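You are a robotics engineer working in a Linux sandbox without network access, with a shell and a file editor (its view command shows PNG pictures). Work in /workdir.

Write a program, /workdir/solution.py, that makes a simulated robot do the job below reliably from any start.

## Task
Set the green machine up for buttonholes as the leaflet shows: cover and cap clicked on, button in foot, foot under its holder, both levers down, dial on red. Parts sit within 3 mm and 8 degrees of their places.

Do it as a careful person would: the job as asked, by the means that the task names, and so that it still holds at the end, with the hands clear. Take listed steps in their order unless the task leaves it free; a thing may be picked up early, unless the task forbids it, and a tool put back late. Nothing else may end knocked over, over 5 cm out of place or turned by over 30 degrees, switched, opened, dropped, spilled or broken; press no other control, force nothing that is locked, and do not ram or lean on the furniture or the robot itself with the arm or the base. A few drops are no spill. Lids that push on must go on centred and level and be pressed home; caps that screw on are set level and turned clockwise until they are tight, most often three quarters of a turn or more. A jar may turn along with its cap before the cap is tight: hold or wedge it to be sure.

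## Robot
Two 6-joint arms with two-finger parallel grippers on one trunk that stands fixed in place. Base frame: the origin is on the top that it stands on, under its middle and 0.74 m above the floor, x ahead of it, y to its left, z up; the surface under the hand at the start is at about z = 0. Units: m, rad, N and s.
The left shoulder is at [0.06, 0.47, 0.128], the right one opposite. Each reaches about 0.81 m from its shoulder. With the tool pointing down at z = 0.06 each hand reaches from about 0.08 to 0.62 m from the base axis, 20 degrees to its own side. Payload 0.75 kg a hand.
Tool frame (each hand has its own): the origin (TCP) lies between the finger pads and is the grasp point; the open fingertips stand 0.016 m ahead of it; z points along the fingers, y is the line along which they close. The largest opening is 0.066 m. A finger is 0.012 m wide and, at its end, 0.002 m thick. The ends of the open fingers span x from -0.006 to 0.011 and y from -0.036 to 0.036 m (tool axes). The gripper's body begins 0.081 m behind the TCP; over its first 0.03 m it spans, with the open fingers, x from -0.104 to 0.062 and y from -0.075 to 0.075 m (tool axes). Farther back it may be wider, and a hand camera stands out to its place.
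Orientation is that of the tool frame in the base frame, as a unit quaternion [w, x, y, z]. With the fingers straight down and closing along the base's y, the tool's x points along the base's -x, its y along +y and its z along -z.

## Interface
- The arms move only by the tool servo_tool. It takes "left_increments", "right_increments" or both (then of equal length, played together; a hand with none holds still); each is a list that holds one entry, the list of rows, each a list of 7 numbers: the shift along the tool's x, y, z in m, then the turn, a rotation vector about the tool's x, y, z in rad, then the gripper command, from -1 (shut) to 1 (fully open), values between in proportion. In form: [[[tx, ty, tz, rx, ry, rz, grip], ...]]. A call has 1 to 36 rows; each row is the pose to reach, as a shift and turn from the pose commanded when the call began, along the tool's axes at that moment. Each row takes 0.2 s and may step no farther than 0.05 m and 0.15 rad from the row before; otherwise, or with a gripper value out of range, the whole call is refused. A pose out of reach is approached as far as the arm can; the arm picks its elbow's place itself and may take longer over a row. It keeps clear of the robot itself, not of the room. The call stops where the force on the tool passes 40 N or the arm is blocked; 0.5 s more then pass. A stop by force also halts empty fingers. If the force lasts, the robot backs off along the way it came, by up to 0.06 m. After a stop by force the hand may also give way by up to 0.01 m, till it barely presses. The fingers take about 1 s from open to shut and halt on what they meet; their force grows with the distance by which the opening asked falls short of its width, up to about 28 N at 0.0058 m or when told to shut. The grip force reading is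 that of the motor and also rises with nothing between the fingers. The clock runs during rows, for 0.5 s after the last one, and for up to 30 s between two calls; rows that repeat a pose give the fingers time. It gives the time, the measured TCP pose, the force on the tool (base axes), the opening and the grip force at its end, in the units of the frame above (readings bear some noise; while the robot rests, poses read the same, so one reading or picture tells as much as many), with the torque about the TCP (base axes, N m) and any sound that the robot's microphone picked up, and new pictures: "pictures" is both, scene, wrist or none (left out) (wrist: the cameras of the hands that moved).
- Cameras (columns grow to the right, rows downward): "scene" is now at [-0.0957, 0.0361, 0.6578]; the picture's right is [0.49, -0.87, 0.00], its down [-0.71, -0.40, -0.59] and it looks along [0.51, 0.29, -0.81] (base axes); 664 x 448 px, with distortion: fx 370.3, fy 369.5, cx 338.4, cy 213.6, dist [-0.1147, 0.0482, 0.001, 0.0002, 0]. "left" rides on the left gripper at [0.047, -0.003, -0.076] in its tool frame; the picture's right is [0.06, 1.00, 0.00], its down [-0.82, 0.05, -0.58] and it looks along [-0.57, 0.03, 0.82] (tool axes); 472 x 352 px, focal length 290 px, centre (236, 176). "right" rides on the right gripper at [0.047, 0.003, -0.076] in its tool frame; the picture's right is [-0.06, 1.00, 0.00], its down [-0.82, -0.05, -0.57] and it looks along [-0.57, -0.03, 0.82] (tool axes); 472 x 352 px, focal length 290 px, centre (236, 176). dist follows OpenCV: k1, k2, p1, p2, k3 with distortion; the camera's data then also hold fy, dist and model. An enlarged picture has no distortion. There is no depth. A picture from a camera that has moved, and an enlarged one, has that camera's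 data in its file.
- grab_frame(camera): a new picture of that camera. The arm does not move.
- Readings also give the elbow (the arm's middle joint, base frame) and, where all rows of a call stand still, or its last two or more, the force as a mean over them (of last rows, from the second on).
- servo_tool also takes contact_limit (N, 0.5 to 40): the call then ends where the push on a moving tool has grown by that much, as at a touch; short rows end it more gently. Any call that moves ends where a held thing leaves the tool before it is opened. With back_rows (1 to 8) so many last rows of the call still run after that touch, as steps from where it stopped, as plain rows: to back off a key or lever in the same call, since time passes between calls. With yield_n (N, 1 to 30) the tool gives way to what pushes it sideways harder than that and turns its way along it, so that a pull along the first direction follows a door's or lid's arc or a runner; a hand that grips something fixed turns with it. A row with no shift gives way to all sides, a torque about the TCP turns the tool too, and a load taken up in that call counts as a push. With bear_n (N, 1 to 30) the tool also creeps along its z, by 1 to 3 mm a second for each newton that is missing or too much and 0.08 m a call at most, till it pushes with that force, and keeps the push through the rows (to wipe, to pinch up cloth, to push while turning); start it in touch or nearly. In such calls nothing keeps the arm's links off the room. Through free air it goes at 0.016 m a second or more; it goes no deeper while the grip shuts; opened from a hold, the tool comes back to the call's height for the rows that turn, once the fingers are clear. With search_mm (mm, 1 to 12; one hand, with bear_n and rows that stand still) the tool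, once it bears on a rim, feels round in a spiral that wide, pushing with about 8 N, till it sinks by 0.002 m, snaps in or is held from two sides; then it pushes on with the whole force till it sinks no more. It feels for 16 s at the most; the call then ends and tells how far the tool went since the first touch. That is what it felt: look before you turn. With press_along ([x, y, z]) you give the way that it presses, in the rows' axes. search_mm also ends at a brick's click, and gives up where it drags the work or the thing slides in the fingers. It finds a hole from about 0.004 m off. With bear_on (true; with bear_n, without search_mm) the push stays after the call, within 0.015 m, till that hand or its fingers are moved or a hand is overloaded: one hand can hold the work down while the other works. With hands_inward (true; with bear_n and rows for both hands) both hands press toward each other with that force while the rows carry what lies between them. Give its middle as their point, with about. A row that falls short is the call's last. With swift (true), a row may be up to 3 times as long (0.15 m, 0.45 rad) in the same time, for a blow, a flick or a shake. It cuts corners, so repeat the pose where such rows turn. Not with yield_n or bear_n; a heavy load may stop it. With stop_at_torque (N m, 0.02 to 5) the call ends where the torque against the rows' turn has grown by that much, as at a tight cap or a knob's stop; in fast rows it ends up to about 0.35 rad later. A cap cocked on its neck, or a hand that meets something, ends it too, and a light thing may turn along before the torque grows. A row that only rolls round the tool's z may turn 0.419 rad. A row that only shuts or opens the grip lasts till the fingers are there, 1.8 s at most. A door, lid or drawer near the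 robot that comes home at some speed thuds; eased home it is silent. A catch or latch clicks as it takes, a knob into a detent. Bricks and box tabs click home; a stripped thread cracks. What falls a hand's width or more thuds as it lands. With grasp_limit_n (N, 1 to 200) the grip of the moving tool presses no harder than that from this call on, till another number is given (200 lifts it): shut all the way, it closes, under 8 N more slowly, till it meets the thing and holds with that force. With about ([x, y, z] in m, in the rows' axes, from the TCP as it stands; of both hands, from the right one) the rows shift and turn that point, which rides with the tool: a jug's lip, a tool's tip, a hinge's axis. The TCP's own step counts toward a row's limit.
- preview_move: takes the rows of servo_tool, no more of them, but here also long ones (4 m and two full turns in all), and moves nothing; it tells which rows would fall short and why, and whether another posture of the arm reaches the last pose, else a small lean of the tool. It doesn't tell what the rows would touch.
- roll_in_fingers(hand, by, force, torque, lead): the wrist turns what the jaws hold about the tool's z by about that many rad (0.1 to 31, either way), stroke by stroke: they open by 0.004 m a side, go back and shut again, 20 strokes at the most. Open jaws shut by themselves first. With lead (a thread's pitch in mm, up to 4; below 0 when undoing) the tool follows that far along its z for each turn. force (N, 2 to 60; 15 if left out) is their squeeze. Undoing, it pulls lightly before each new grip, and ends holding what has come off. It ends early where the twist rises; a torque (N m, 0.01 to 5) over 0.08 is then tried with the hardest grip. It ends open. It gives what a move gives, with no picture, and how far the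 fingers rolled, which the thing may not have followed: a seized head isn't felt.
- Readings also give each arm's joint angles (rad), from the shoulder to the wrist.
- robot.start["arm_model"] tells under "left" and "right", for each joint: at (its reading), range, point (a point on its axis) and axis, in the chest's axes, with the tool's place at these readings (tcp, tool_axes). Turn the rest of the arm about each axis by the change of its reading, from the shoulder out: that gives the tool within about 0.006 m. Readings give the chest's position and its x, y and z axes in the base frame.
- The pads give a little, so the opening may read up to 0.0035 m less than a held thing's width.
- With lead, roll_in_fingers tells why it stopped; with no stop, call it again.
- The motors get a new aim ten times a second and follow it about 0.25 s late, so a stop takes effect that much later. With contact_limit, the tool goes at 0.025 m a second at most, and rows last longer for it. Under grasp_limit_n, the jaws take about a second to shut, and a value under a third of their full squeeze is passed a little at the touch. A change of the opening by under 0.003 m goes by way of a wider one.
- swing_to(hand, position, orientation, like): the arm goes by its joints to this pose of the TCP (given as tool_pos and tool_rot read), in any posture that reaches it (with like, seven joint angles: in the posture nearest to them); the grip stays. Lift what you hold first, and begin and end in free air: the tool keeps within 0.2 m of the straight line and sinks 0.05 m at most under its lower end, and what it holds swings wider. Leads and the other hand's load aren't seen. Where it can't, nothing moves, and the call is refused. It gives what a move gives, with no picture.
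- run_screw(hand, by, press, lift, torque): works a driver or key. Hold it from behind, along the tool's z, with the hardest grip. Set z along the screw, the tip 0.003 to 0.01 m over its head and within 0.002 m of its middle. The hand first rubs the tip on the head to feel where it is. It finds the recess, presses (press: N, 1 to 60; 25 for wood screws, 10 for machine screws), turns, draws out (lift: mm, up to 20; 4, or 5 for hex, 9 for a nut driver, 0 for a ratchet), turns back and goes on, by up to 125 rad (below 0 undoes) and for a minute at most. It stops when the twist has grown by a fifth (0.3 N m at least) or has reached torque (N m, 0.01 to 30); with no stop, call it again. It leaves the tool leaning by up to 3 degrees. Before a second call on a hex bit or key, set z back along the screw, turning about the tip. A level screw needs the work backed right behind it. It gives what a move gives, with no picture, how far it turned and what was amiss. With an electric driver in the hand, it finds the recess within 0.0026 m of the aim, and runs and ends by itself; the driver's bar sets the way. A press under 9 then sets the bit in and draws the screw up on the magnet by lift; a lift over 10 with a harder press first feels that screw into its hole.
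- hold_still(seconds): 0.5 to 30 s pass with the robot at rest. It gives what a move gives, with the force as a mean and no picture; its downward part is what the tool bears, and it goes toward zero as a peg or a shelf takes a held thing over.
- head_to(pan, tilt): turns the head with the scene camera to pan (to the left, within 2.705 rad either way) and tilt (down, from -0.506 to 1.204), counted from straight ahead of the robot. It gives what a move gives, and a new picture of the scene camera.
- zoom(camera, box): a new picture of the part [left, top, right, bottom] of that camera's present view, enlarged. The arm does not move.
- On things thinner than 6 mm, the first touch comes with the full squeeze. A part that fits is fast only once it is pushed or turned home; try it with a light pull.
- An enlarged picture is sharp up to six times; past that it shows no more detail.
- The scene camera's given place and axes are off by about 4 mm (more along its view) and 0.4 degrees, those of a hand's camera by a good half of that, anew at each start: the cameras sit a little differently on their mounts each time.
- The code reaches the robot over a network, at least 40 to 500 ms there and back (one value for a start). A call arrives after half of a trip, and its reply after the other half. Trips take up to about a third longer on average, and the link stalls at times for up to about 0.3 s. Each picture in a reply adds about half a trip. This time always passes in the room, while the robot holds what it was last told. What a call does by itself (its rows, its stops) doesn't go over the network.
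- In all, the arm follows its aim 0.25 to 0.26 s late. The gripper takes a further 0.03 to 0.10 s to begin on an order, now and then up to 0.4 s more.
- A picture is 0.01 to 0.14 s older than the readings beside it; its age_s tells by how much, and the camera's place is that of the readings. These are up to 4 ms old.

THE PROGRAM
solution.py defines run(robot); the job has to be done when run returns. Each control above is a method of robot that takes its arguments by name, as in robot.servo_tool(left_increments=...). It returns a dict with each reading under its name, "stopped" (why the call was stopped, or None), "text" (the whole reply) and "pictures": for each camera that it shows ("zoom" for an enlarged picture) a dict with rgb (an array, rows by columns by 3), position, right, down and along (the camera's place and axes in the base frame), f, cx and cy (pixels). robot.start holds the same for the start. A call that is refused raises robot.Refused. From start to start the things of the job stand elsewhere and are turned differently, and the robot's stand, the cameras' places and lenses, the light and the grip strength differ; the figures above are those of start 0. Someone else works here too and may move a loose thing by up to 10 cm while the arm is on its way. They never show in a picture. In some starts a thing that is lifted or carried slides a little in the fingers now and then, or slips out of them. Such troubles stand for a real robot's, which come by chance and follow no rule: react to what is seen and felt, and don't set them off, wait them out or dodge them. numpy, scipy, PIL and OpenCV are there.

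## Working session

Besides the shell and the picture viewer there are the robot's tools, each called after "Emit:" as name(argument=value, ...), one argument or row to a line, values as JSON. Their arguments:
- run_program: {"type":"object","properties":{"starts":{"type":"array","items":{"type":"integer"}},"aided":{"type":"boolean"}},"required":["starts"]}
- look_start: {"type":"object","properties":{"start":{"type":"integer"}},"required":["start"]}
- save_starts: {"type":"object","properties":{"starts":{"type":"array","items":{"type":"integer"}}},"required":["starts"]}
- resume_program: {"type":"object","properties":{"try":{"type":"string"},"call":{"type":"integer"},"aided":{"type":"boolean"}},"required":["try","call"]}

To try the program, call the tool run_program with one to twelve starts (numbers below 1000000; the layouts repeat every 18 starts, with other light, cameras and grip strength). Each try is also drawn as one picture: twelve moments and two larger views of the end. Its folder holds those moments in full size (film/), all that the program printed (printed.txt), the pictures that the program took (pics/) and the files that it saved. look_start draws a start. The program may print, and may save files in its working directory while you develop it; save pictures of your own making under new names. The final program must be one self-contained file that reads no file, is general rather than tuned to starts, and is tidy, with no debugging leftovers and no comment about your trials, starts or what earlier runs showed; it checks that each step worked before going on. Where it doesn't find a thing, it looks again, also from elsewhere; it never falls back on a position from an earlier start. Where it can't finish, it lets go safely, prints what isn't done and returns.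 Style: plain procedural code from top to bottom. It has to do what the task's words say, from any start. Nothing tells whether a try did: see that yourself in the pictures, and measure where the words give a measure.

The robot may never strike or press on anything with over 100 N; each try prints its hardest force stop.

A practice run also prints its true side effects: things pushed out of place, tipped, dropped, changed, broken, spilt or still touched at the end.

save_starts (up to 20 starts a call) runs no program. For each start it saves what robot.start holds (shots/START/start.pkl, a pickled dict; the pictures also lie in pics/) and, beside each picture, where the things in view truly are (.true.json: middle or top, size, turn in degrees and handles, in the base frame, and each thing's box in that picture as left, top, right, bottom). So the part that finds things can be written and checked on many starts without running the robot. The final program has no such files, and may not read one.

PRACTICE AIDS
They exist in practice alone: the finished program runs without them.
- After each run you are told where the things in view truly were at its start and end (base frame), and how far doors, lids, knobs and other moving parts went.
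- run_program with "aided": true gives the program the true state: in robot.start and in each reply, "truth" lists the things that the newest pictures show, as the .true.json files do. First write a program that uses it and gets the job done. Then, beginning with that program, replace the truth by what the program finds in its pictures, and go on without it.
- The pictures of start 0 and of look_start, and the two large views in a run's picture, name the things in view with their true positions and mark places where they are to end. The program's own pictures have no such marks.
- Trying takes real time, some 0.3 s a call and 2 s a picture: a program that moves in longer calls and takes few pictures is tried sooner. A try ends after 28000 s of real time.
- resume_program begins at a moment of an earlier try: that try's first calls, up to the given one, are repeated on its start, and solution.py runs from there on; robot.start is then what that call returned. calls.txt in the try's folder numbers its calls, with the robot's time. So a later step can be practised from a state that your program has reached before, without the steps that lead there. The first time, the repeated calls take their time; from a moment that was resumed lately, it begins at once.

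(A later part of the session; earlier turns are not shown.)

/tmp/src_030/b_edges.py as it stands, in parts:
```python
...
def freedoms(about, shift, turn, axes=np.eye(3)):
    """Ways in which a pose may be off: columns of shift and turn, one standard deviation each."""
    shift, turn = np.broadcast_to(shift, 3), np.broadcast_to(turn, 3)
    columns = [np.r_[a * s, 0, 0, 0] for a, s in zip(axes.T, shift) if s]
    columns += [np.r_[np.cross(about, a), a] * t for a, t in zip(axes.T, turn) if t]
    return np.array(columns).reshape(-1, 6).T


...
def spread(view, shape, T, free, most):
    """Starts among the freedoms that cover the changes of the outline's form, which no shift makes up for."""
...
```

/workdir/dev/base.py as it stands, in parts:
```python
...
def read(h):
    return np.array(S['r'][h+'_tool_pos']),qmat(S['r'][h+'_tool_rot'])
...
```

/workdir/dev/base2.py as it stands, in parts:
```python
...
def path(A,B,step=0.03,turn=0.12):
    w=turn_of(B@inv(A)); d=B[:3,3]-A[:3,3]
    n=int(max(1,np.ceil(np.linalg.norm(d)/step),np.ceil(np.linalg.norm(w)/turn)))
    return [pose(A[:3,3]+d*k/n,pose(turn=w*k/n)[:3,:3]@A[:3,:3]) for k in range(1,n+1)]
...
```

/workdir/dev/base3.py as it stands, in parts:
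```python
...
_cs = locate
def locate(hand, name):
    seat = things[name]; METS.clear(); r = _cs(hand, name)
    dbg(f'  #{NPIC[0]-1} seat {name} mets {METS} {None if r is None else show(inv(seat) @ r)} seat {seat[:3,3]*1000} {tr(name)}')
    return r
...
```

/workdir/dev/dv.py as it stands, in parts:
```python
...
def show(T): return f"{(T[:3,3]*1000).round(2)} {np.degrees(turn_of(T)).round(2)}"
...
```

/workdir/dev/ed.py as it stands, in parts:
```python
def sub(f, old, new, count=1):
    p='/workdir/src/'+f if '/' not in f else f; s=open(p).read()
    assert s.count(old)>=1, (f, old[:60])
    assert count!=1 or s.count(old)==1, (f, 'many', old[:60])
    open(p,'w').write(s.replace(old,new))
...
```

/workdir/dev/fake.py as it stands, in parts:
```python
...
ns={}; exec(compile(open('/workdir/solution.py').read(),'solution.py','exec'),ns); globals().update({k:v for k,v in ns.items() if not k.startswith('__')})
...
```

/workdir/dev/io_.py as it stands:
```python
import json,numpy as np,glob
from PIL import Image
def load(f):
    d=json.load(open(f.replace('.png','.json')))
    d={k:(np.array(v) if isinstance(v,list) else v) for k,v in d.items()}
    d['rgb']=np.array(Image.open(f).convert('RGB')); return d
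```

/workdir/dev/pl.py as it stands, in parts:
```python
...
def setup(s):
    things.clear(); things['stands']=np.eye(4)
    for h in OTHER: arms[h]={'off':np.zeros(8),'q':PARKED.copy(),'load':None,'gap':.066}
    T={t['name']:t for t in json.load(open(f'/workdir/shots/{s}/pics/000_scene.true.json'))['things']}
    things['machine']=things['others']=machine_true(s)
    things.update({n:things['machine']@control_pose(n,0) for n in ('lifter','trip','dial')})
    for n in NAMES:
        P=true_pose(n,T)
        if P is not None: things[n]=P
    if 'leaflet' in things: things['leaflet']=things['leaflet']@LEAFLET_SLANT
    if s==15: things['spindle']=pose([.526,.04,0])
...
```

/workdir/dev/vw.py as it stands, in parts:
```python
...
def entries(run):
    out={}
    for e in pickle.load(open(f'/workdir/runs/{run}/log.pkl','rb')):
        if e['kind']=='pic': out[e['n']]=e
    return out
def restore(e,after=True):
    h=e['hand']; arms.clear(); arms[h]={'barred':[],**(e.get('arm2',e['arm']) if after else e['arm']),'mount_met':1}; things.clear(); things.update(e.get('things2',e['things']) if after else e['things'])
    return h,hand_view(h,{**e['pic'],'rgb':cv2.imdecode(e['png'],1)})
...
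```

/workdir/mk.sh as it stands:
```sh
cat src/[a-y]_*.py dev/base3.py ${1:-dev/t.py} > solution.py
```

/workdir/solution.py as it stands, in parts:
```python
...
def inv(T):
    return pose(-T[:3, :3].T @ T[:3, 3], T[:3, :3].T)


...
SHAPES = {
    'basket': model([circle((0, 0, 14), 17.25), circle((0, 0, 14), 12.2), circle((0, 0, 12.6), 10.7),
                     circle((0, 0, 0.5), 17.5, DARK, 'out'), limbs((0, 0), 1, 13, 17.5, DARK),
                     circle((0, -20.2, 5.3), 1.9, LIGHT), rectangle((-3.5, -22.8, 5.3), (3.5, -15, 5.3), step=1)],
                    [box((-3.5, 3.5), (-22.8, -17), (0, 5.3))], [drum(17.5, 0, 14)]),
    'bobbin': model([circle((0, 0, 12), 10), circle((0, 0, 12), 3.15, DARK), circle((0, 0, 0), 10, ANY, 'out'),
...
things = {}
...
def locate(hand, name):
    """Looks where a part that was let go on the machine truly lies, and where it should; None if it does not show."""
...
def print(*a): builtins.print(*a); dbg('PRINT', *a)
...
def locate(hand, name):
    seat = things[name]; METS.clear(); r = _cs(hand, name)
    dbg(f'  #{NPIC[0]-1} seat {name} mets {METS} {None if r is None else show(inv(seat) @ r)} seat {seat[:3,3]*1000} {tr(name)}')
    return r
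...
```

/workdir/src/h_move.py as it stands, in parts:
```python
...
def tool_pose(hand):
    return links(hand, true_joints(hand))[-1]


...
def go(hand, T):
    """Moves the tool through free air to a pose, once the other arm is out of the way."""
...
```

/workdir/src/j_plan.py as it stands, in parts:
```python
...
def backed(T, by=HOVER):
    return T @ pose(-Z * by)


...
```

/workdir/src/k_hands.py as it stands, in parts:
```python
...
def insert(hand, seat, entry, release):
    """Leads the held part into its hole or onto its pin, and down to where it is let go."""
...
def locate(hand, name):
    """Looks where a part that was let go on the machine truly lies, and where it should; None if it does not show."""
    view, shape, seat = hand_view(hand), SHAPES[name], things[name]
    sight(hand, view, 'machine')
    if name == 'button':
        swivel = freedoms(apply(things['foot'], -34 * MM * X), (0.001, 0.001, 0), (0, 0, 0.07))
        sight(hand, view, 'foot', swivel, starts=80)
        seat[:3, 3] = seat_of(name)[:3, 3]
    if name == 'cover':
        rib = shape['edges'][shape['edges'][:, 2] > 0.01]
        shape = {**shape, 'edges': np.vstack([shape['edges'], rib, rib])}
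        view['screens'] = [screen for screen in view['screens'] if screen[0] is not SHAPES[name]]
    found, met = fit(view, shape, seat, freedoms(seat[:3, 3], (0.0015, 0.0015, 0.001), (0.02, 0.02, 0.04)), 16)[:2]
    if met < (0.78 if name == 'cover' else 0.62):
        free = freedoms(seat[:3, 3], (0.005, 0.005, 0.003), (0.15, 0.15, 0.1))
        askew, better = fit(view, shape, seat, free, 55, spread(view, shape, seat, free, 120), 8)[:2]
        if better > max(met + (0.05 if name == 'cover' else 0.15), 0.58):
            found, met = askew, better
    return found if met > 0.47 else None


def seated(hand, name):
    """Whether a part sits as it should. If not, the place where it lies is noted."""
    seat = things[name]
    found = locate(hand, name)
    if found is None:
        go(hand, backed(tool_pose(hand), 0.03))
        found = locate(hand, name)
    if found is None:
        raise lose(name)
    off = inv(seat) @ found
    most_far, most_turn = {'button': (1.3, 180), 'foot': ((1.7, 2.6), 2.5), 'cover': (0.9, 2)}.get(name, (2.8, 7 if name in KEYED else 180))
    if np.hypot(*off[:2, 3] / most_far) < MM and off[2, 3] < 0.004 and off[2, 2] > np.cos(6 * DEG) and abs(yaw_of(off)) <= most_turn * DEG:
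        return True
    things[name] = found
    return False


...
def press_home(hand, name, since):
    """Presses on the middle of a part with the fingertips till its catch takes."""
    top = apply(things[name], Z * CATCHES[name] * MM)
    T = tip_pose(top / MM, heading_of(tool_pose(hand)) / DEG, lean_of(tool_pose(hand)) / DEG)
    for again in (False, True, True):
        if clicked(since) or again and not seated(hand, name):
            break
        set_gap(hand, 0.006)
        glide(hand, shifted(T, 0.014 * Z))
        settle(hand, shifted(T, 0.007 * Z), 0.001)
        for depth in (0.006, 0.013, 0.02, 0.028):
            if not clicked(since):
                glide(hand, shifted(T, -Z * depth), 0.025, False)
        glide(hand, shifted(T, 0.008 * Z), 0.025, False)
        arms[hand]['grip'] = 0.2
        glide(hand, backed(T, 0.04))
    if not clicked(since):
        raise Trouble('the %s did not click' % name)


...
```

```bash
cd /workdir/dev; sed -i "s/'load':None,'gap':.066}/'load':None,'gap':.066,'barred':[]}/" pl.py; cat dv.py | head -40; cat fake.py; cat vw.py; (timeout 550 python pl.py 0 1 2 3 4 5 6 7 8 > /tmp/pl_a.txt 2>&1 &) ; timeout 550 python pl.py 9 10 11 12 13 14 15 16 17 > /tmp/pl_b.txt 2>&1; cat /tmp/pl_a.txt /tmp/pl_b.txt
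```

```text
import sys,glob,os,pickle,json; sys.path.insert(0,'/workdir/dev')
from io_ import load
from PIL import Image
import numpy as np
np.set_printoptions(suppress=True,precision=3,linewidth=160)
for f in sorted(glob.glob('/workdir/src/[a-y]_*.py')): exec(compile(open(f).read(),f,'exec'))
def overlay(view,items,k=2,crop=None):
    im=cv2.resize(view['rgb'],None,fx=k,fy=k,interpolation=cv2.INTER_CUBIC)
    for (shape,T),col in zip(items,[(255,0,255),(0,255,255),(255,255,0),(0,255,0)]*9):
        _,px,n,t=outline(view,shape,T)
        for p in px: cv2.circle(im,tuple(np.round(((p+.5)*k-.5)*16).astype(int).tolist()),16,col,-1,cv2.LINE_AA,4)
    return im
def sheet(ims,cols,out='/workdir/pics/m.png'):
    W=max(i.shape[1] for i in ims);H=max(i.shape[0] for i in ims); cols=min(cols,len(ims))
    M=np.zeros((H*((len(ims)+cols-1)//cols),W*cols,3),np.uint8)
    for k,i in enumerate(ims): M[H*(k//cols):H*(k//cols)+i.shape[0],W*(k%cols):W*(k%cols)+i.shape[1]]=i
    Image.fromarray(M).save(out)
def lview(f):
    p=load(f); return make_view(p,camera_of(p))
def show(T): return f"{(T[:3,3]*1000).round(2)} {np.degrees(turn_of(T)).round(2)}"
def ortho(v,ax,val,r0,r1,k=8,T=np.eye(4),grid=10):
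    """plane axis=val (mm); horizontal range r0 of the first other axis, vertical r1 (upwards)"""
    o=[i for i in range(3) if i!=ax]
    a=np.arange(r0[0],r0[1],np.sign(r0[1]-r0[0])/k); b=np.arange(r1[1],r1[0],-np.sign(r1[1]-r1[0])/k)
    P=np.zeros((len(b),len(a),3)); P[...,ax]=val; P[...,o[0]]=a[None]; P[...,o[1]]=b[:,None]
    px=project(v,apply(T,P/1000)).astype(np.float32)
    im=cv2.remap(v['rgb'],px[...,0],px[...,1],cv2.INTER_CUBIC)
    im=np.clip(im*(170/np.percentile(im,90)),0,255).astype(np.uint8); g=im.copy()
    for t in range(-1000,1000,grid):
        if min(r0)<t<max(r0): c=int(abs(t-r0[0])*k); cv2.line(g,(c,0),(c,9999),(0,0,255)); cv2.putText(im,str(t),(c+1,12),0,.4,(255,255,0));cv2.putText(g,str(t),(c+1,12),0,.4,(255,255,0))
        if min(r1)<t<max(r1): c=int(abs(r1[1]-t)*k); cv2.line(g,(0,c),(9999,c),(0,0,255)); cv2.putText(im,str(t),(1,c-1),0,.4,(255,255,0));cv2.putText(g,str(t),(1,c-1),0,.4,(255,255,0))
    return cv2.addWeighted(im,.65,g,.35,0)
# dry run with a kinematic stand-in robot, to catch plain errors
import pickle,sys,numpy as np,time
ns={}; exec(compile(open('/workdir/solution.py').read(),'solution.py','exec'),ns); globals().update({k:v for k,v in ns.items() if not k.startswith('__')})
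class Fake:
    class Refused(Exception): pass
    def __init__(s,n):
        s.start=pickle.load(open(f'/workdir/shots/{n}/start.pkl','rb')); s.r=dict(s.start); s.e=pickle.load(open(f'/workdir/runs/009_start{n}/log.pkl','rb'))[0]; s.k=0; s.rows=0
        s.T={h:links(h,np.delete(s.r[h+'_joint angles'],2)*MIRROR[h])[-1] for h in OTHER}
    def head_to(s,**k): s.k=0; return {**s.r,'pictures':{'scene':s.e['pics'][0]}}
    def zoom(s,**k): s.k+=1; return {'pictures':{'zoom':s.e['pics'][[5,1,2,3,4][(s.k-1)%5]]}}
    def grab_frame(s,camera): return s.r
    def servo_tool(s,**k):
        for h in OTHER:
            if h+'_increments' in k:
                rows=k[h+'_increments'][0]; assert 1<=len(rows)<=36; P=np.eye(4); s.rows+=len(rows)+2.5
                for r in rows:
                    Q=pose(r[:3],r[3:6]); d,a=gap_between(P,Q); assert d<=.05 and a<=.15,(d,a); P=Q
                s.T[h]=s.T[h]@P; q=joints_for(h,s.T[h]); s.r[h+'_joint angles']=np.insert(q*MIRROR[h],2,0); s.r[h+'_tool_pos']=s.T[h][:3,3]; s.r[h+'_tool_rot']=np.roll(Rotation.from_matrix(s.T[h][:3,:3]).as_quat(),1); s.r['text']='t: 0'; s.r[h+'_finger_gap']=(rows[-1][6]+1)*.033 or W[0]
        return s.r
W=[0]
ns['clicked']=lambda s:min(a['gap'] for a in ns['arms'].values())<.01; ns['sight']=lambda *a,**k:1.0; ns['feel']=lambda *a:1.0; ns['seated']=lambda *a:True
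_pp=ns['plan_pick']
def pp(*a):
    p=_pp(*a)
    if p: W[0]=p['width']
    return p
ns['plan_pick']=pp
ns['read_control']=lambda h,n: 1.0 if np.allclose(ns['things'][n],ns['things']['machine']@ns['control_pose'](n,1)) else 0.0
f=Fake(int(sys.argv[1])); t=time.time(); run(f); print('cpu',time.time()-t,'robot s',f.rows*.2)
# python vw.py RUN cols scale n1 n2 ... : hand pictures with the models as estimated afterwards
from dv import *
def entries(run):
    out={}
    for e in pickle.load(open(f'/workdir/runs/{run}/log.pkl','rb')):
        if e['kind']=='pic': out[e['n']]=e
    return out
def restore(e,after=True):
    h=e['hand']; arms.clear(); arms[h]={'barred':[],**(e.get('arm2',e['arm']) if after else e['arm']),'mount_met':1}; things.clear(); things.update(e.get('things2',e['things']) if after else e['things'])
    return h,hand_view(h,{**e['pic'],'rgb':cv2.imdecode(e['png'],1)})
def drawn(e,k=1,plain=False):
    h,v=restore(e); a=arms[h]
    items=[(SHAPES[n],T) for n,T in things.items() if n not in ('stands','others','leaflet',a['load'])]
    if a['load']: items=[(SHAPES[a['load']],part_pose(h))]+items
    im=overlay(v,[] if plain else items,k); cv2.putText(im,f"#{e['n']}",(3,16),0,.6,(255,255,0),2); return im
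if __name__=='__main__':
    cols,k=int(sys.argv[1]),float(sys.argv[2]); ims=[]
    for a in sys.argv[3:]:
        if '_' in a: E=entries(a)
        else: ims.append(drawn(E[int(a.rstrip('p'))],k,a.endswith('p')))
    sheet(ims,cols)
0 basket[2]l-35 bobbin[2]l-35 cover[3]l-12>(0.16,0.12,0) cam[20]l-35 spindle[12]l-12>(0.19,-0.03,30) felt[12]l-12>(0.19,-0.03,120) reel[12]l-12>(0.19,-0.03,0) cap[12]r-32 foot[2]l-12>(0.22,0.21,0) button[11]l-35 14s
1 basket[2]l0>(0.22,0.21,0) bobbin[2]l-35 cover[3]l-35 cam[20]l-35 spindle[12]l-12>(0.19,-0.03,120) felt[12]l0>(0.19,-0.03,0) reel[12]l-12>(0.19,-0.03,0) cap[12]r-25 foot[2]l-42 button[9]l-35 10s
2 basket[2]l-35 bobbin[2]l-35 cover[3]l-12>(0.22,0.21,0) cam[20]l-35 spindle[12]l-12>(0.19,-0.03,0) felt[12]l-12>(0.19,-0.03,120) reel[12]l-12>(0.19,-0.03,30) cap[12]l-12>(0.19,-0.03,0) foot[2]l0>(0.22,0.21,0) button[11]l-35 11s
3 basket[2]l-12>(0.31,0.30,-90) bobbin[2]l-35 cover[3]l-35 cam[20]l-35 spindle[12]r-32 felt[12]l-12>(0.19,-0.03,0) reel[12]l-12>(0.19,-0.03,0) cap[12]r-25 foot[2]l-12*>(0.22,0.21,0) button[3]l-35 9s
4 basket[2]l-35 bobbin[2]l-35 cover[3]l-35 cam[17]l-35 spindle[12]l-12>(0.19,-0.03,0) felt[12]l0>(0.19,-0.03,0) reel[6]l-12>(0.19,-0.03,0) cap[11]l-12>(0.19,-0.03,0) foot[2]l-12>(0.22,0.21,0) button[11]l-35 12s
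5 basket[2]l-12>(0.22,0.21,0) bobbin[2]l-35 cover[3]l-12>(0.22,0.21,0) cam[17]l-35 spindle[12]l-12>(0.19,-0.03,0) felt[12]l-12>(0.19,-0.03,0) reel[6]l-12>(0.19,-0.03,0) cap[11]l-12>(0.19,-0.03,0) foot[2]l-12>(0.22,0.21,0) button[11]l-35 12s
6 basket[2]l-35 bobbin[2]l-35 cover[3]l-35 cam[20]r-25 spindle[12]r-32 felt[12]l-12>(0.19,-0.03,120) reel[12]l-12>(0.19,-0.03,60) cap[12]l-12>(0.19,-0.03,90) foot[2]l-42 button[7]l-35 8s
7 basket[2]l-35 bobbin[2]l-35 cover[3]l-35 cam[20]l0>(0.25,0.24,-45) spindle[12]l-12>(0.19,-0.03,30) felt[12]l-12>(0.19,-0.03,120) reel[12]r-25 cap[12]l0>(0.19,-0.03,0) foot[2]l15*>(0.22,0.21,0) button[11]l-35 10s
8 basket[2]l-35 bobbin[2]l-35 cover[3]l-35 cam[20]l-12>(0.22,0.21,0) spindle[12]l-12>(0.19,-0.03,30) felt[12]l-12>(0.19,-0.03,120) reel[12]l-12>(0.19,-0.03,30) cap[12]l-12>(0.19,-0.03,0) foot[2]l-12>(0.22,0.21,0) button[11]l-35 13s
9 basket[1]l-35 bobbin[1]l-35 cover[3]l-12*>(0.16,0.21,0) cam[20]l-35 spindle[12]r-25 felt[12]l-12>(0.19,-0.03,120) reel[12]r-25 cap[12]r-32 foot[2]l-25*>(0.22,0.21,0) button[4]l-35 8s
10 basket[2]l-12>(0.22,0.21,0) bobbin[2]l-35 cover[3]l-30 cam[17]l-35 spindle[12]l-12>(0.19,-0.03,0) felt[12]l0>(0.19,-0.03,0) reel[6]l-12>(0.19,-0.03,0) cap[11]l-12>(0.19,-0.03,0) foot[2]l-42 button[11]l-35 16s
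11 basket[2]l-12>(0.16,0.21,0) bobbin[2]l-35 cover[3]l-35 cam[20]l-42 spindle[12]l-12>(0.19,-0.03,0) felt[12]l0>(0.19,-0.03,0) reel[12]l-12>(0.19,-0.03,0) cap[12]l-12>(0.19,-0.03,30) foot[2]l-12>(0.22,0.21,0) button[10]l-35 17s
12 basket[2]l0>(0.25,0.18,-90) bobbin[2]l-35 cover[3]l-35 cam[20]l-12>(0.22,0.21,0) spindle[12]r-32 felt[12]l-12>(0.19,-0.03,120) reel[12]l-12>(0.19,-0.03,30) cap[12]r-25 foot[2]l-12>(0.22,0.21,0) button[11]l-35 10s
13 basket[2]l-12>(0.25,0.21,0) bobbin[2]l-35 cover[3]l-12>(0.25,0.21,0) cam[20]l-35 spindle[12]l-12>(0.19,-0.03,0) felt[12]l-12>(0.19,-0.03,120) reel[12]l-12>(0.19,-0.03,0) cap[12]r-32 foot[2]l-38>(0.22,0.21,0) button[9]l-35 12s
14 basket[2]l-12>(0.22,0.21,0) bobbin[2]l-35 cover[3]l-12>(0.22,0.21,0) cam[20]l-12>(0.22,0.21,-45) spindle[12]l-12>(0.19,-0.03,0) felt[12]l-12>(0.19,-0.03,0) reel[12]l-12>(0.19,-0.03,0) cap[12]l-38>(0.19,-0.03,-60) foot[2]l0>(0.22,0.21,0) button[10]l-35 15s
15 basket[2]l-35 bobbin[2]l-35 cover[3]l-12>(0.22,0.15,-90) cam[20]l-35 spindle[12]l30*>(0.19,-0.03,0) felt[12]l-12>(0.19,-0.03,120) reel[12]l-38>(0.19,-0.03,0) cap[12]r-25 foot[2]l-42 button[11]l-35 10s
16 basket[2]l-12>(0.25,0.21,0) bobbin[2]l-35 cover[3]l-35 cam[15]l-42 spindle[12]l-12>(0.19,-0.09,90) felt[12]l0>(0.19,-0.09,0) reel[12]r-25 cap[12]r-25 foot[2]l-38*>(0.22,0.21,0) button[1]l-29 7s
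17 basket[2]l-40 bobbin[2]l-35 cover[3]l0>(0.22,0.21,45) cam[20]l-12>(0.22,0.21,0) spindle[12]r-25 felt[12]l-12>(0.19,-0.03,120) reel[12]l-12>(0.19,-0.03,60) cap[12]l-12>(0.19,-0.03,30) foot[2]l-38*>(0.22,0.21,-90) button[11]l-35 13s
```

```bash
cd /workdir; cat src/[a-y]_*.py > solution.py; mkdir -p /tmp/f; cd /tmp/f; (timeout 500 python /workdir/dev/fake.py 3 > /tmp/fk3.txt 2>&1 &); cd /workdir/dev; cat > lc.py <<'E'
# offline check of locate('cover') on logged pictures
from vw import *
import re,time
_fit=fit; METS=[]
def fit(*a,**k):
    r=_fit(*a,**k); METS.append(round(r[1],2)); return r
import dv; dv.fit=fit
name=sys.argv[1]
for run in sys.argv[2:]:
    txt=open(f'/workdir/runs/{run}/detail.txt').read(); E=entries(run)
    for m in re.finditer(r'#(\d+) seat %s mets (\[.*?\]) (.*?) seat \[(.*?)\] (.*)'%name,txt):
        e=E[int(m[1])]; h,v=restore(e,False); dv.hand_view_=dv.hand_view
        SHAPES['machine']={**SHAPES['machine'],'edges':e['machine']}
        keep=dv.hand_view; dv.hand_view=lambda hand:v
        seat=things[name]; METS.clear(); r=dv.locate(h,name); dv.hand_view=keep
        print(run,m[1],'old',m[2],m[3],'| new',METS,None if r is None else show(inv(seat)@r),m[5][-22:],flush=True)
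E
ls /workdir/runs | grep ^030; timeout 500 python lc.py cover $(ls /workdir/runs | grep ^030); cat /tmp/fk3.txt
```

```text
030_start18
030_start20
030_start21
030_start23
030_start27
030_start28
030_start29
030_start32
030_start33
030_start34
030_start35
030_start7
030_start18 27 old [0.75, 0.88] [-0.2 -0.1  0.5] [-0.1 -0.2 -0.2] | new [0.75, 0.84] [-0.04 -0.03  0.38] [-0.35  0.28 -0.29]   33.1] z71 yaw0 tilt0
030_start20 26 old [0.71, 0.69] [-1.4 -0.1  0.3] [ 0.4  0.1 -0.2] | new [0.71, 0.71, 0.82] [-2.9  -0.25  2.04] [-0.82  3.3   1.26]   31.4] z71 yaw1 tilt1
030_start21 32 old [0.76, 0.91] [ 0.2 -0.2 -0.1] [ 0.1  0.1 -0.1] | new [0.76, 0.88] [ 0.24 -0.24 -0.2 ] [ 0.09  0.22 -0.14]   30.8] z71 yaw0 tilt0
030_start23 36 old [0.79, 0.86] [-0.2  0.   0.5] [ 0.1 -0.2  0. ] | new [0.79, 0.83] [-0.15  0.08  0.46] [-0.33 -0.14 -0.19]   80.2] z71 yaw0 tilt0
030_start27 27 old [0.78, 0.84] [ 0.1 -0.1  0.3] [ 0.1  0.8 -0.1] | new [0.78, 0.86] [ 0.28 -0.07  0.09] [ 0.02  0.98 -0.2 ]   32. ] z71 yaw0 tilt0
030_start29 32 old [0.75, 0.84] [-0.2 -0.1  0.4] [ 0.5 -0.1  0. ] | new [0.75, 0.83] [-0.17 -0.04  0.55] [ 0.15  0.17 -0.19]  22.5] z71 yaw-1 tilt0
030_start32 31 old [0.77, 0.9] [ 0.2 -0.2 -0.1] [ 0.3  0.7 -0.2] | new [0.77, 0.91] [ 0.35 -0.23 -0.25] [ 0.23  0.82 -0.22]  31.1] z71 yaw-1 tilt0
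030_start33 44 old [0.7, 0.84] [ 0.3 -0.3 -0.3] [ 0.2 -0.5  0.6] | new [0.71, 0.85] [ 0.18 -0.21 -0.01] [ 0.09 -0.3   0.57]   29. ] z71 yaw1 tilt0
030_start34 26 old [0.72, 0.89] [ 0.2 -0.2 -0.2] [ 0.3  0.1 -0. ] | new [0.72, 0.89] [ 0.22 -0.27 -0.24] [ 0.43  0.18 -0.09]  30.8] z71 yaw-1 tilt0
030_start35 37 old [0.72, 0.77] [-0.1 -0.1  0.5] [ 0.3 -0.8  0.3] | new [0.72, 0.71, 0.82] [-3.89 -0.26  0.24] [ 1.82 -4.27  0.9 ]   32.1] z71 yaw0 tilt0
030_start7 24 old [0.74, 0.81] [-0.1 -0.1  0.5] [ 0.2 -0.3  0.4] | new [0.75, 0.76, 0.77] [-0.1  -0.14  0.46] [ 0.26 -0.25  0.4 ]   38.2] z71 yaw0 tilt0
```

```bash
cd /workdir/dev; grep -E "seat cover" ../runs/030_start35/detail.txt ../runs/030_start20/detail.txt ../runs/030_start7/detail.txt; awk '/== cover/,/== cam/' ../runs/030_start35/detail.txt | tail -14; python vw.py 2 1.6 030_start35 37p 37 030_start20 26p 26; cat /tmp/fk3.txt; grep -n "'cover'" ../src/d_parts.py -A3
```

```text
../runs/030_start35/detail.txt:  #37 seat cover mets [0.72, 0.77] [-0.1 -0.1  0.5] [ 0.3 -0.8  0.3] seat [302.7  33.2  69.8] truth [302.9  32.1] z71 yaw0 tilt0
../runs/030_start20/detail.txt:  #26 seat cover mets [0.71, 0.69] [-1.4 -0.1  0.3] [ 0.4  0.1 -0.2] seat [299.9  32.5  69.8] truth [298.1  31.4] z71 yaw1 tilt1
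../runs/030_start7/detail.txt:  #24 seat cover mets [0.74, 0.81] [-0.1 -0.1  0.5] [ 0.2 -0.3  0.4] seat [303.6  39.3  69.8] truth [303.8  38.2] z71 yaw0 tilt0
  #33 sight cover 0.77 tool [-0.   0.1  0.2] 0.1 at [220.2 210.2   0. ] 46 truth [219.9 209.1] z0 yaw46 tilt0
  #34 feel 0.94 gap 27.0 d [-0.3  0.2  0.6] [-0.1 -0.5  0. ] at [220.8 212.1  30.2] yaw46 tilt1.6 truth [220.9 210.1] z30 yaw45 tilt1
  took cover ('left', True) lean -35
  #35 feel 0.84 gap 27.0 d [ 0.1 -0.   0.1] [ 0.1 -0.   0. ] at [273.7  33.2  90.9] yaw-0 tilt0.3 truth [273.9  32.1] z91 yaw0 tilt0
  #35 sight machine 0.74 tool [ 0.5 -0.2 -0.3] 0.1 
  #36 feel 0.70 gap 27.0 d [-0.6  0.  -0.4] [-0.1  0.4 -0. ] at [302.3  32.2  76.4] yaw0 tilt0.4 truth [302.9  31.1] z77 yaw0 tilt1
  #36 sight machine 0.74 tool [-0.3 -0.1 -0.2] 0.1 
  over [ 0.4 -0.5  6.4] tilt 0.6
  down [ 0.1 -0.4  0.2] tilt 0.7
  release [ 0.1 -0.4  0.2] tilt 0.7
  #37 sight machine 0.72 tool [0.1 0.1 0.3] 0.0 
  #37 seat cover mets [0.72, 0.77] [-0.1 -0.1  0.5] [ 0.3 -0.8  0.3] seat [302.7  33.2  69.8] truth [302.9  32.1] z71 yaw0 tilt0
    ! 389.6 heard: snap
== cam call 224
38:    'cover': model([rectangle((-21.7, -32.6, 2.5), (21.7, 32.6, 2.5), ANY, 1),
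39-                    rectangle((-19.1, -13.1, 11), (-13.4, 13.1, 11), ANY, 1, 1.5),
40-                    line((-19.1, -13, 2.5), (-19.1, 13, 2.5), X, -X), line((-13.4, -13, 2.5), (-13.4, 13, 2.5), -X, X)],
41-                   [box((-19.1, -13.4), (-13.1, 13.1), (0, 11)), box((-21.7, 21.7), (-32.6, 32.6), (1.3, 2.5))]),
```

View /workdir/pics/m.png

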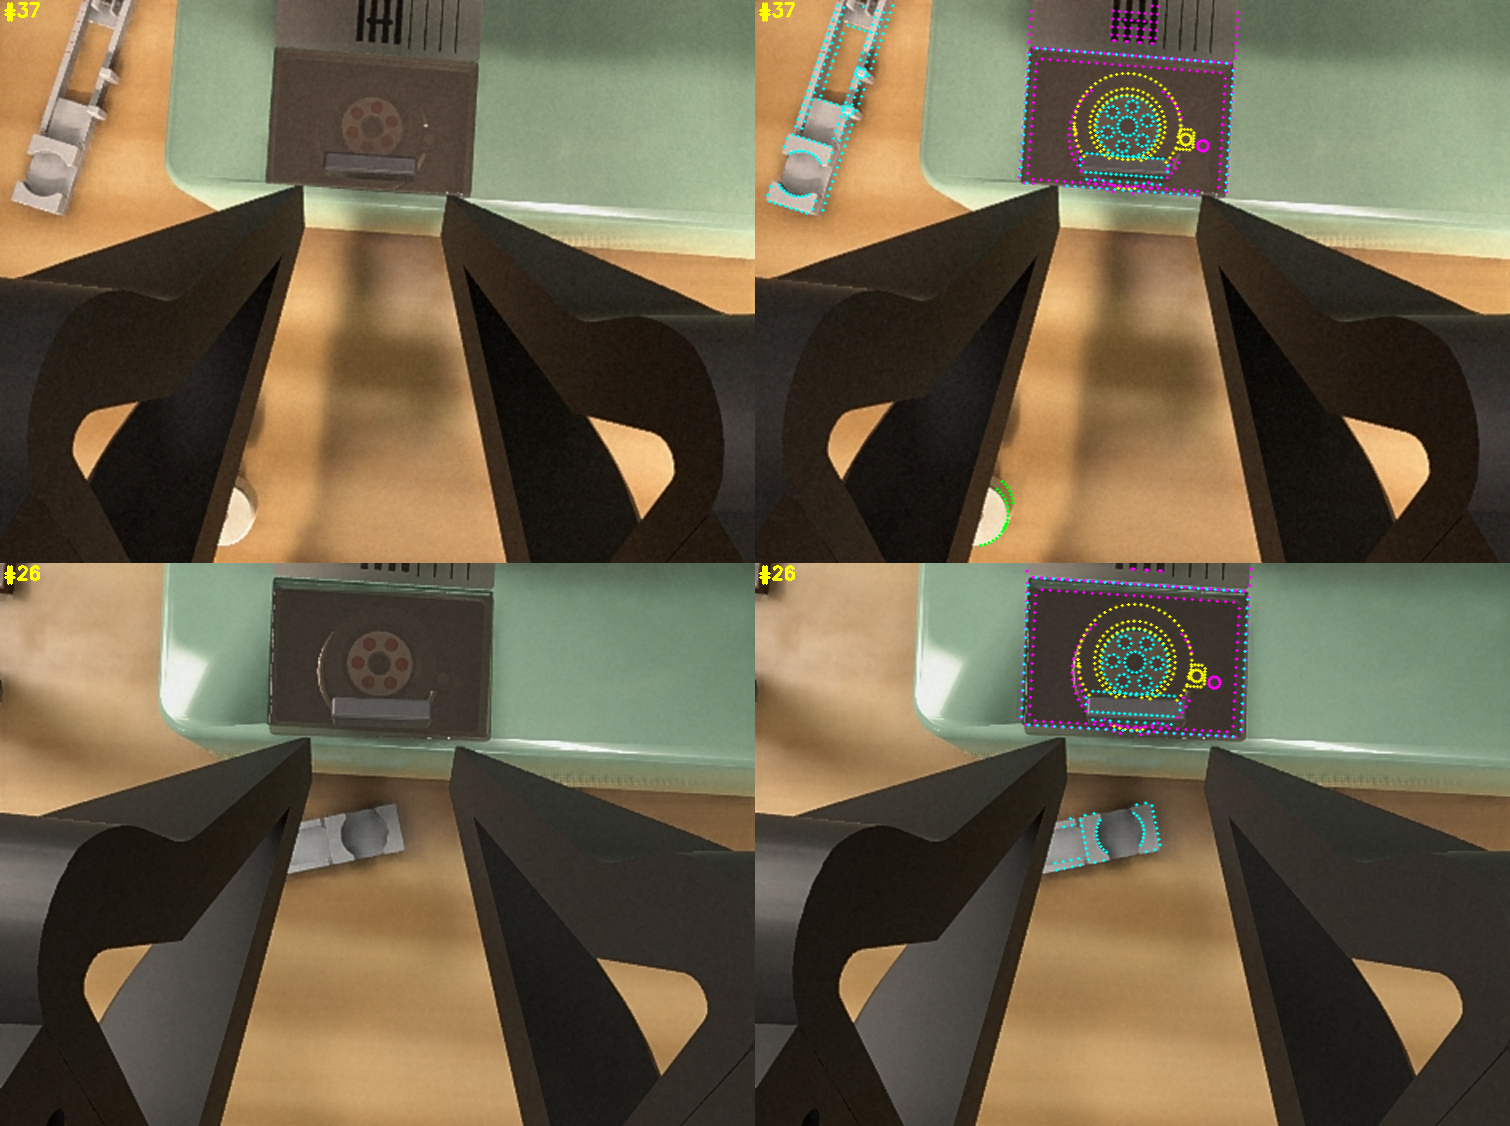

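```bash
cd /workdir/dev; cat > /tmp/e1.py <<'E'
import sys; sys.path.insert(0,'/workdir/dev')
from ed import *
sub('k_hands','''def locate(hand, name):
    """Looks where a part that was let go on the machine truly lies, and where it should; None if it does not show."""''','''def locate(hand, name, doubted=False):
    """Looks where a part that was let go on the machine truly lies, and where it should; None if it does not show.
    The cover's outline is much like that of its well, so its rib counts most."""''')
sub('k_hands','''    if met < (0.78 if name == 'cover' else 0.62):
        free = freedoms(seat[:3, 3], (0.005, 0.005, 0.003), (0.15, 0.15, 0.1))
        askew, better = fit(view, shape, seat, free, 55, spread(view, shape, seat, free, 120), 8)[:2]
        if better > max(met + (0.05 if name == 'cover' else 0.15), 0.58):''','''    if met < 0.62 or doubted:
        free = freedoms(seat[:3, 3], (0.005, 0.005, 0.003), (0.03, 0.03, 0.1) if name == 'cover' else (0.15, 0.15, 0.1))
        askew, better = fit(view, shape, seat, free, 55, spread(view, shape, seat, free, 120), 8)[:2]
        if better > max(met + (0.05 if name == 'cover' else 0.15), 0.58):''')
sub('k_hands','''def seated(hand, name):''','''def seated(hand, name, doubted=False):''')
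sub('k_hands','''    found = locate(hand, name)
    if found is None:
        go(hand, backed(tool_pose(hand), 0.03))
        found = locate(hand, name)''','''    found = locate(hand, name, doubted)
    if found is None:
        go(hand, backed(tool_pose(hand), 0.03))
        found = locate(hand, name, doubted)''')
sub('k_hands','''        found = locate(hand, name)
        if found is None:
            break''','''        found = locate(hand, name, True)
        if found is None:
            break''')
sub('k_hands','again and not seated(hand, name):','again and not seated(hand, name, True):')
E
cat ed.py | head -20; python /tmp/e1.py; sed -i 's/^def locate(hand, name):/def locate(hand, name, *a):/; s/r = _cs(hand, name)$/r = _cs(hand, name, *a)/' base3.py; sed -i 's/dv.locate(h,name)/dv.locate(h,name,True)/' lc.py; timeout 500 python lc.py cover $(ls /workdir/runs | grep ^030) | cut -d'|' -f2; cat /tmp/fk3.txt
```

```text
def sub(f, old, new, count=1):
    p='/workdir/src/'+f if '/' not in f else f; s=open(p).read()
    assert s.count(old)>=1, (f, old[:60])
    assert count!=1 or s.count(old)==1, (f, 'many', old[:60])
    open(p,'w').write(s.replace(old,new))
def func(f, name, new):
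    import re
    p='/workdir/src/'+f if '/' not in f else f; s=open(p).read()
    m=re.search(r'^def %s\(.*?(?=^\S|\Z)'%name, s[s.index('def %s('%name):].replace('def %s('%name,'def %s('%name,1), re.S|re.M)
    a=s.index('\ndef %s('%name)+1; m=re.search(r'\n+(?=\S)|\n*\Z', s[a:]); b=a+m.start()
    open(p,'w').write(s[:a]+new.strip('\n')+s[b:])Traceback (most recent call last):
  File "/tmp/e1.py", line 3, in <module>
    sub('k_hands','''def locate(hand, name):
    ~~~^^^^^^^^^^^^^^^^^^^^^^^^^^^^^^^^^^^^^
        """Looks where a part that was let go on the machine truly lies, and where it should; None if it does not show."""''','''def locate(hand, name, doubted=False):
        ^^^^^^^^^^^^^^^^^^^^^^^^^^^^^^^^^^^^^^^^^^^^^^^^^^^^^^^^^^^^^^^^^^^^^^^^^^^^^^^^^^^^^^^^^^^^^^^^^^^^^^^^^^^^^^^^^^^^^^^^^^^^^^^^^^^^^^^^^^^^^^^^^^^^^^^^^^^^^^^
        """Looks where a part that was let go on the machine truly lies, and where it should; None if it does not show.
        ^^^^^^^^^^^^^^^^^^^^^^^^^^^^^^^^^^^^^^^^^^^^^^^^^^^^^^^^^^^^^^^^^^^^^^^^^^^^^^^^^^^^^^^^^^^^^^^^^^^^^^^^^^^^^^^
        The cover's outline is much like that of its well, so its rib counts most."""''')
        ^^^^^^^^^^^^^^^^^^^^^^^^^^^^^^^^^^^^^^^^^^^^^^^^^^^^^^^^^^^^^^^^^^^^^^^^^^^^^^^^^
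  File "/workdir/dev/ed.py", line 2, in sub
    p='/workdir/src/'+f if '/' not in f else f; s=open(p).read()
                                                  ~~~~^^^
FileNotFoundError: [Errno 2] No such file or directory: '/workdir/src/k_hands'
Traceback (most recent call last):
  File "/workdir/dev/lc.py", line 15, in <module>
    seat=things[name]; METS.clear(); r=dv.locate(h,name,True); dv.hand_view=keep
                                       ~~~~~~~~~^^^^^^^^^^^^^
TypeError: locate() takes 2 positional arguments but 3 were given
```

```bash
cd /workdir/dev; sed -i "s/'k_hands'/'k_hands.py'/" /tmp/e1.py; python /tmp/e1.py;  timeout 500 python lc.py cover $(ls /workdir/runs | grep ^030) | cut -d'|' -f2; cat /tmp/fk3.txt; pgrep -fa fake.py
```

```text
 new [0.75, 0.84, 0.84] [-0.04 -0.03  0.38] [-0.35  0.28 -0.29]   33.1] z71 yaw0 tilt0
 new [0.71, 0.71, 0.83] [-1.4  -1.05 -1.13] [-0.39  1.6   1.56]   31.4] z71 yaw1 tilt1
 new [0.76, 0.88, 0.88] [ 0.24 -0.24 -0.2 ] [ 0.09  0.22 -0.14]   30.8] z71 yaw0 tilt0
 new [0.79, 0.83, 0.84] [-0.15  0.08  0.46] [-0.33 -0.14 -0.19]   80.2] z71 yaw0 tilt0
 new [0.78, 0.86, 0.87] [ 0.28 -0.07  0.09] [ 0.02  0.98 -0.2 ]   32. ] z71 yaw0 tilt0
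 new [0.75, 0.83, 0.83] [-0.17 -0.04  0.55] [ 0.15  0.17 -0.19]  22.5] z71 yaw-1 tilt0
 new [0.77, 0.91, 0.9] [ 0.35 -0.23 -0.25] [ 0.23  0.82 -0.22]  31.1] z71 yaw-1 tilt0
 new [0.71, 0.85, 0.85] [ 0.18 -0.21 -0.01] [ 0.09 -0.3   0.57]   29. ] z71 yaw1 tilt0
 new [0.72, 0.89, 0.89] [ 0.22 -0.27 -0.24] [ 0.43  0.18 -0.09]  30.8] z71 yaw-1 tilt0
 new [0.72, 0.71, 0.71] [-0.09 -0.13  0.46] [ 0.51 -0.81  0.35]   32.1] z71 yaw0 tilt0
 new [0.75, 0.76, 0.76] [-0.1  -0.14  0.46] [ 0.26 -0.25  0.4 ]   38.2] z71 yaw0 tilt0
10126 timeout 500 python /workdir/dev/fake.py 3
```

```bash
while pgrep -f "dev/fake.py" >/dev/null; do sleep 3; done; cat /tmp/fk3.txt; cd /workdir; cat src/l_controls.py; : > dev/t.py; sh mk.sh; python -m py_compile solution.py
```

```text
cover: the cover did not click
cover: the cover is not where it was
cover: the cover did not click
cover: the cover is not where it was
cover: the cover did not click
cover: the cover is not where it was
cover: the cover did not click
Stopped: the step with the cover kept failing. Not done: cover, cam, spindle, felt, reel, cap, foot, lifter, button, trip, dial.
cpu 90.97899723052979 robot s 555.4


# ---------------------------------------------------------------- the levers and the dial

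settings = {}


def set_control(name, share):
    settings[name] = share
    things[name] = things['machine'] @ control_pose(name, share)


def read_control(hand, name):
    """Looks how far a control has gone, as a share of its way; None if it does not show."""
    view = hand_view(hand)
    sight(hand, view, 'machine')
    view['screens'] = [(shape, T) for shape, T in view['screens'] if shape is not SHAPES[name]]
    best = (0.0, None)
    for share in np.linspace(0, 1, 21):
        T = things['machine'] @ control_pose(name, share)
        way = things['machine'] @ control_pose(name, share + 0.025) @ inv(T)
        free = np.column_stack([np.r_[way[:3, 3], turn_of(way)], freedoms(T[:3, 3], 0.0007 if name == 'trip' else 0.0015, 0)])
        _, met, x, _ = refine([view], SHAPES[name], T, free, None, (4, 3, 2))
        best = max(best, (met, share + 0.025 * x[0]), key=lambda find: find[0])
    if best[0] < 0.5:
        return None
    set_control(name, best[1])
    return best[1]


def best_hold(name, holds, gap, way):
    """Of these hands and tool poses on a control, that with most room all along the control's way."""
    def room(hand, hold):
        poses = [things['machine'] @ control_pose(name, share) @ hold for share in way]
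        poses = [backed(poses[0], 0.04)] + poses + [backed(poses[-1], 0.04)]
        return min(leeway(hand, poses, gap, [name]), 0.001)

    hand, hold = max(holds, key=lambda choice: room(*choice))
    if room(hand, hold) < -0.004:
        raise Trouble('no room to work the ' + name)
    return hand, hold


def work(name, holds, gap, goal, over):
    """The fingers go to a control, lead it to a share of its way and somewhat over, as the joints give, and draw back.
    Gives the share at which the camera then sees it."""
    hand, hold = best_hold(name, holds, gap, np.linspace(settings[name], goal, 5))
    arms[hand]['grip'] = 2 * gap / WIDEST - 1
    go(hand, backed(things[name] @ hold, 0.04))
    read_control(hand, name)
    if name == 'trip':
        set_control(name, 0)
    settle(hand, backed(things[name] @ hold, 0.018), 0.001)
    glide(hand, things[name] @ hold, 0.025, learn=False)
    if name == 'dial':
        set_gap(hand, 0)
    path = [solve(hand, things['machine'] @ control_pose(name, share) @ hold, 0) for share in np.linspace(settings[name], goal + over, 24)]
    follow(hand, [q for q in path if q is not None], learn=False)
    if name == 'dial':
        set_gap(hand, gap)
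    before = settings[name]
    set_control(name, goal)
    glide(hand, things[name] @ hold, 0.025, learn=False)
    glide(hand, backed(things[name] @ hold, 0.04))
    seen = read_control(hand, name)
    if seen is None:
        set_control(name, before)
    return seen


def facing(roll, heading=0, pitch=0):
    """Tool axes that point at the machine's front, the camera on top and then rolled clockwise by roll (degrees)."""
    return (pose(turn=Z * heading * DEG) @ pose(turn=Y * pitch * DEG) @ pose(turn=X * roll * DEG))[:3, :3] @ tool_axes(np.pi, -np.pi / 2)


def lifter_holds(height, gap):
    """Hands and tool poses with a fingertip at this height on the lifter's end and the other one below it."""
    return [(hand, pose(np.array([2, -40, height]) * MM, facing(90 * side - 8, heading, 3)) @ pose(Y * side * gap / 2 - TIP))
            for side in (-1, 1) for hand, heading in (('right', 0), ('right', -5), ('right', 4), ('left', -12))]


def lower_lifter():
    """The lifter stalls part of the way down if the holder misses the foot's pin; it is then raised and the foot laid anew."""
    for over in (0.18, 0.22, 0.22, 0.26):
        since = len(sounds)
        seen = work('lifter', lifter_holds(10.2, 0.024), 0.024, 1, over)
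        if (seen or 0) > 0.96 or 'click' in sounds[since:] and (seen is None or seen > 0.8):
            set_control('lifter', 1)
            return
        if 0.55 < (seen or 0) < 0.85:
            for under in (0.15, 0.25, 0.3):
                if settings['lifter'] > 0.08:
                    work('lifter', lifter_holds(-4.5, 0), 0, 0, -under)
            if settings['lifter'] <= 0.15:
                shift_foot()
    raise Trouble('the lifter did not reach its end')


def lower_trip():
    holds = [('left', tip_pose((78, 36, 139.5), heading, lean)) for lean in (-45, -38, -55) for heading in (100, 110, 90, 125)]
    holds += [('left', tip_pose((78, 36, 139.5), heading, lean)) for lean in (30, 20) for heading in (-80, -65, -90)]
    if not any((work('trip', holds, 0, 1, over) or 0) > 0.9 for over in (0.25, 0.37, 0.49)):
        raise Trouble('the trip lever did not reach its end')


def turn_dial():
    holds = [('right', pose((0.01, 0, 0), facing(roll)) @ pose(-TIP * Z)) for roll in (0, 180)]
    if not any((work('dial', holds, 0.024, 1, over) or 0) > 0.96 for over in (0.02, 0.05, 0.08)):
        raise Trouble('the dial did not reach its end')
```

```bash
cd /workdir; python - <<'E'
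s=open('dev/fake.py').read()
s=s.replace("ns['clicked']=lambda s:min(a['gap'] for a in ns['arms'].values())<.01;","CL=set(); ns['clicked']=lambda s:(min(a['gap'] for a in ns['arms'].values())<.01 and CL.add(len(ns['done']))) or len(ns['done']) in CL;")
s=s.replace("open('/workdir/solution.py').read()","''.join(open(f).read() for f in sorted(__import__('glob').glob('/workdir/src/[a-y]_*.py')))")
open('dev/fake.py','w').write(s)
E
cd /tmp/f; timeout 550 python /workdir/dev/fake.py 3; cp -r /workdir/src /tmp/src_033; cd /workdir; sh mk.sh
```

```text
cpu 91.95244288444519 robot s 728.4000000000001
```

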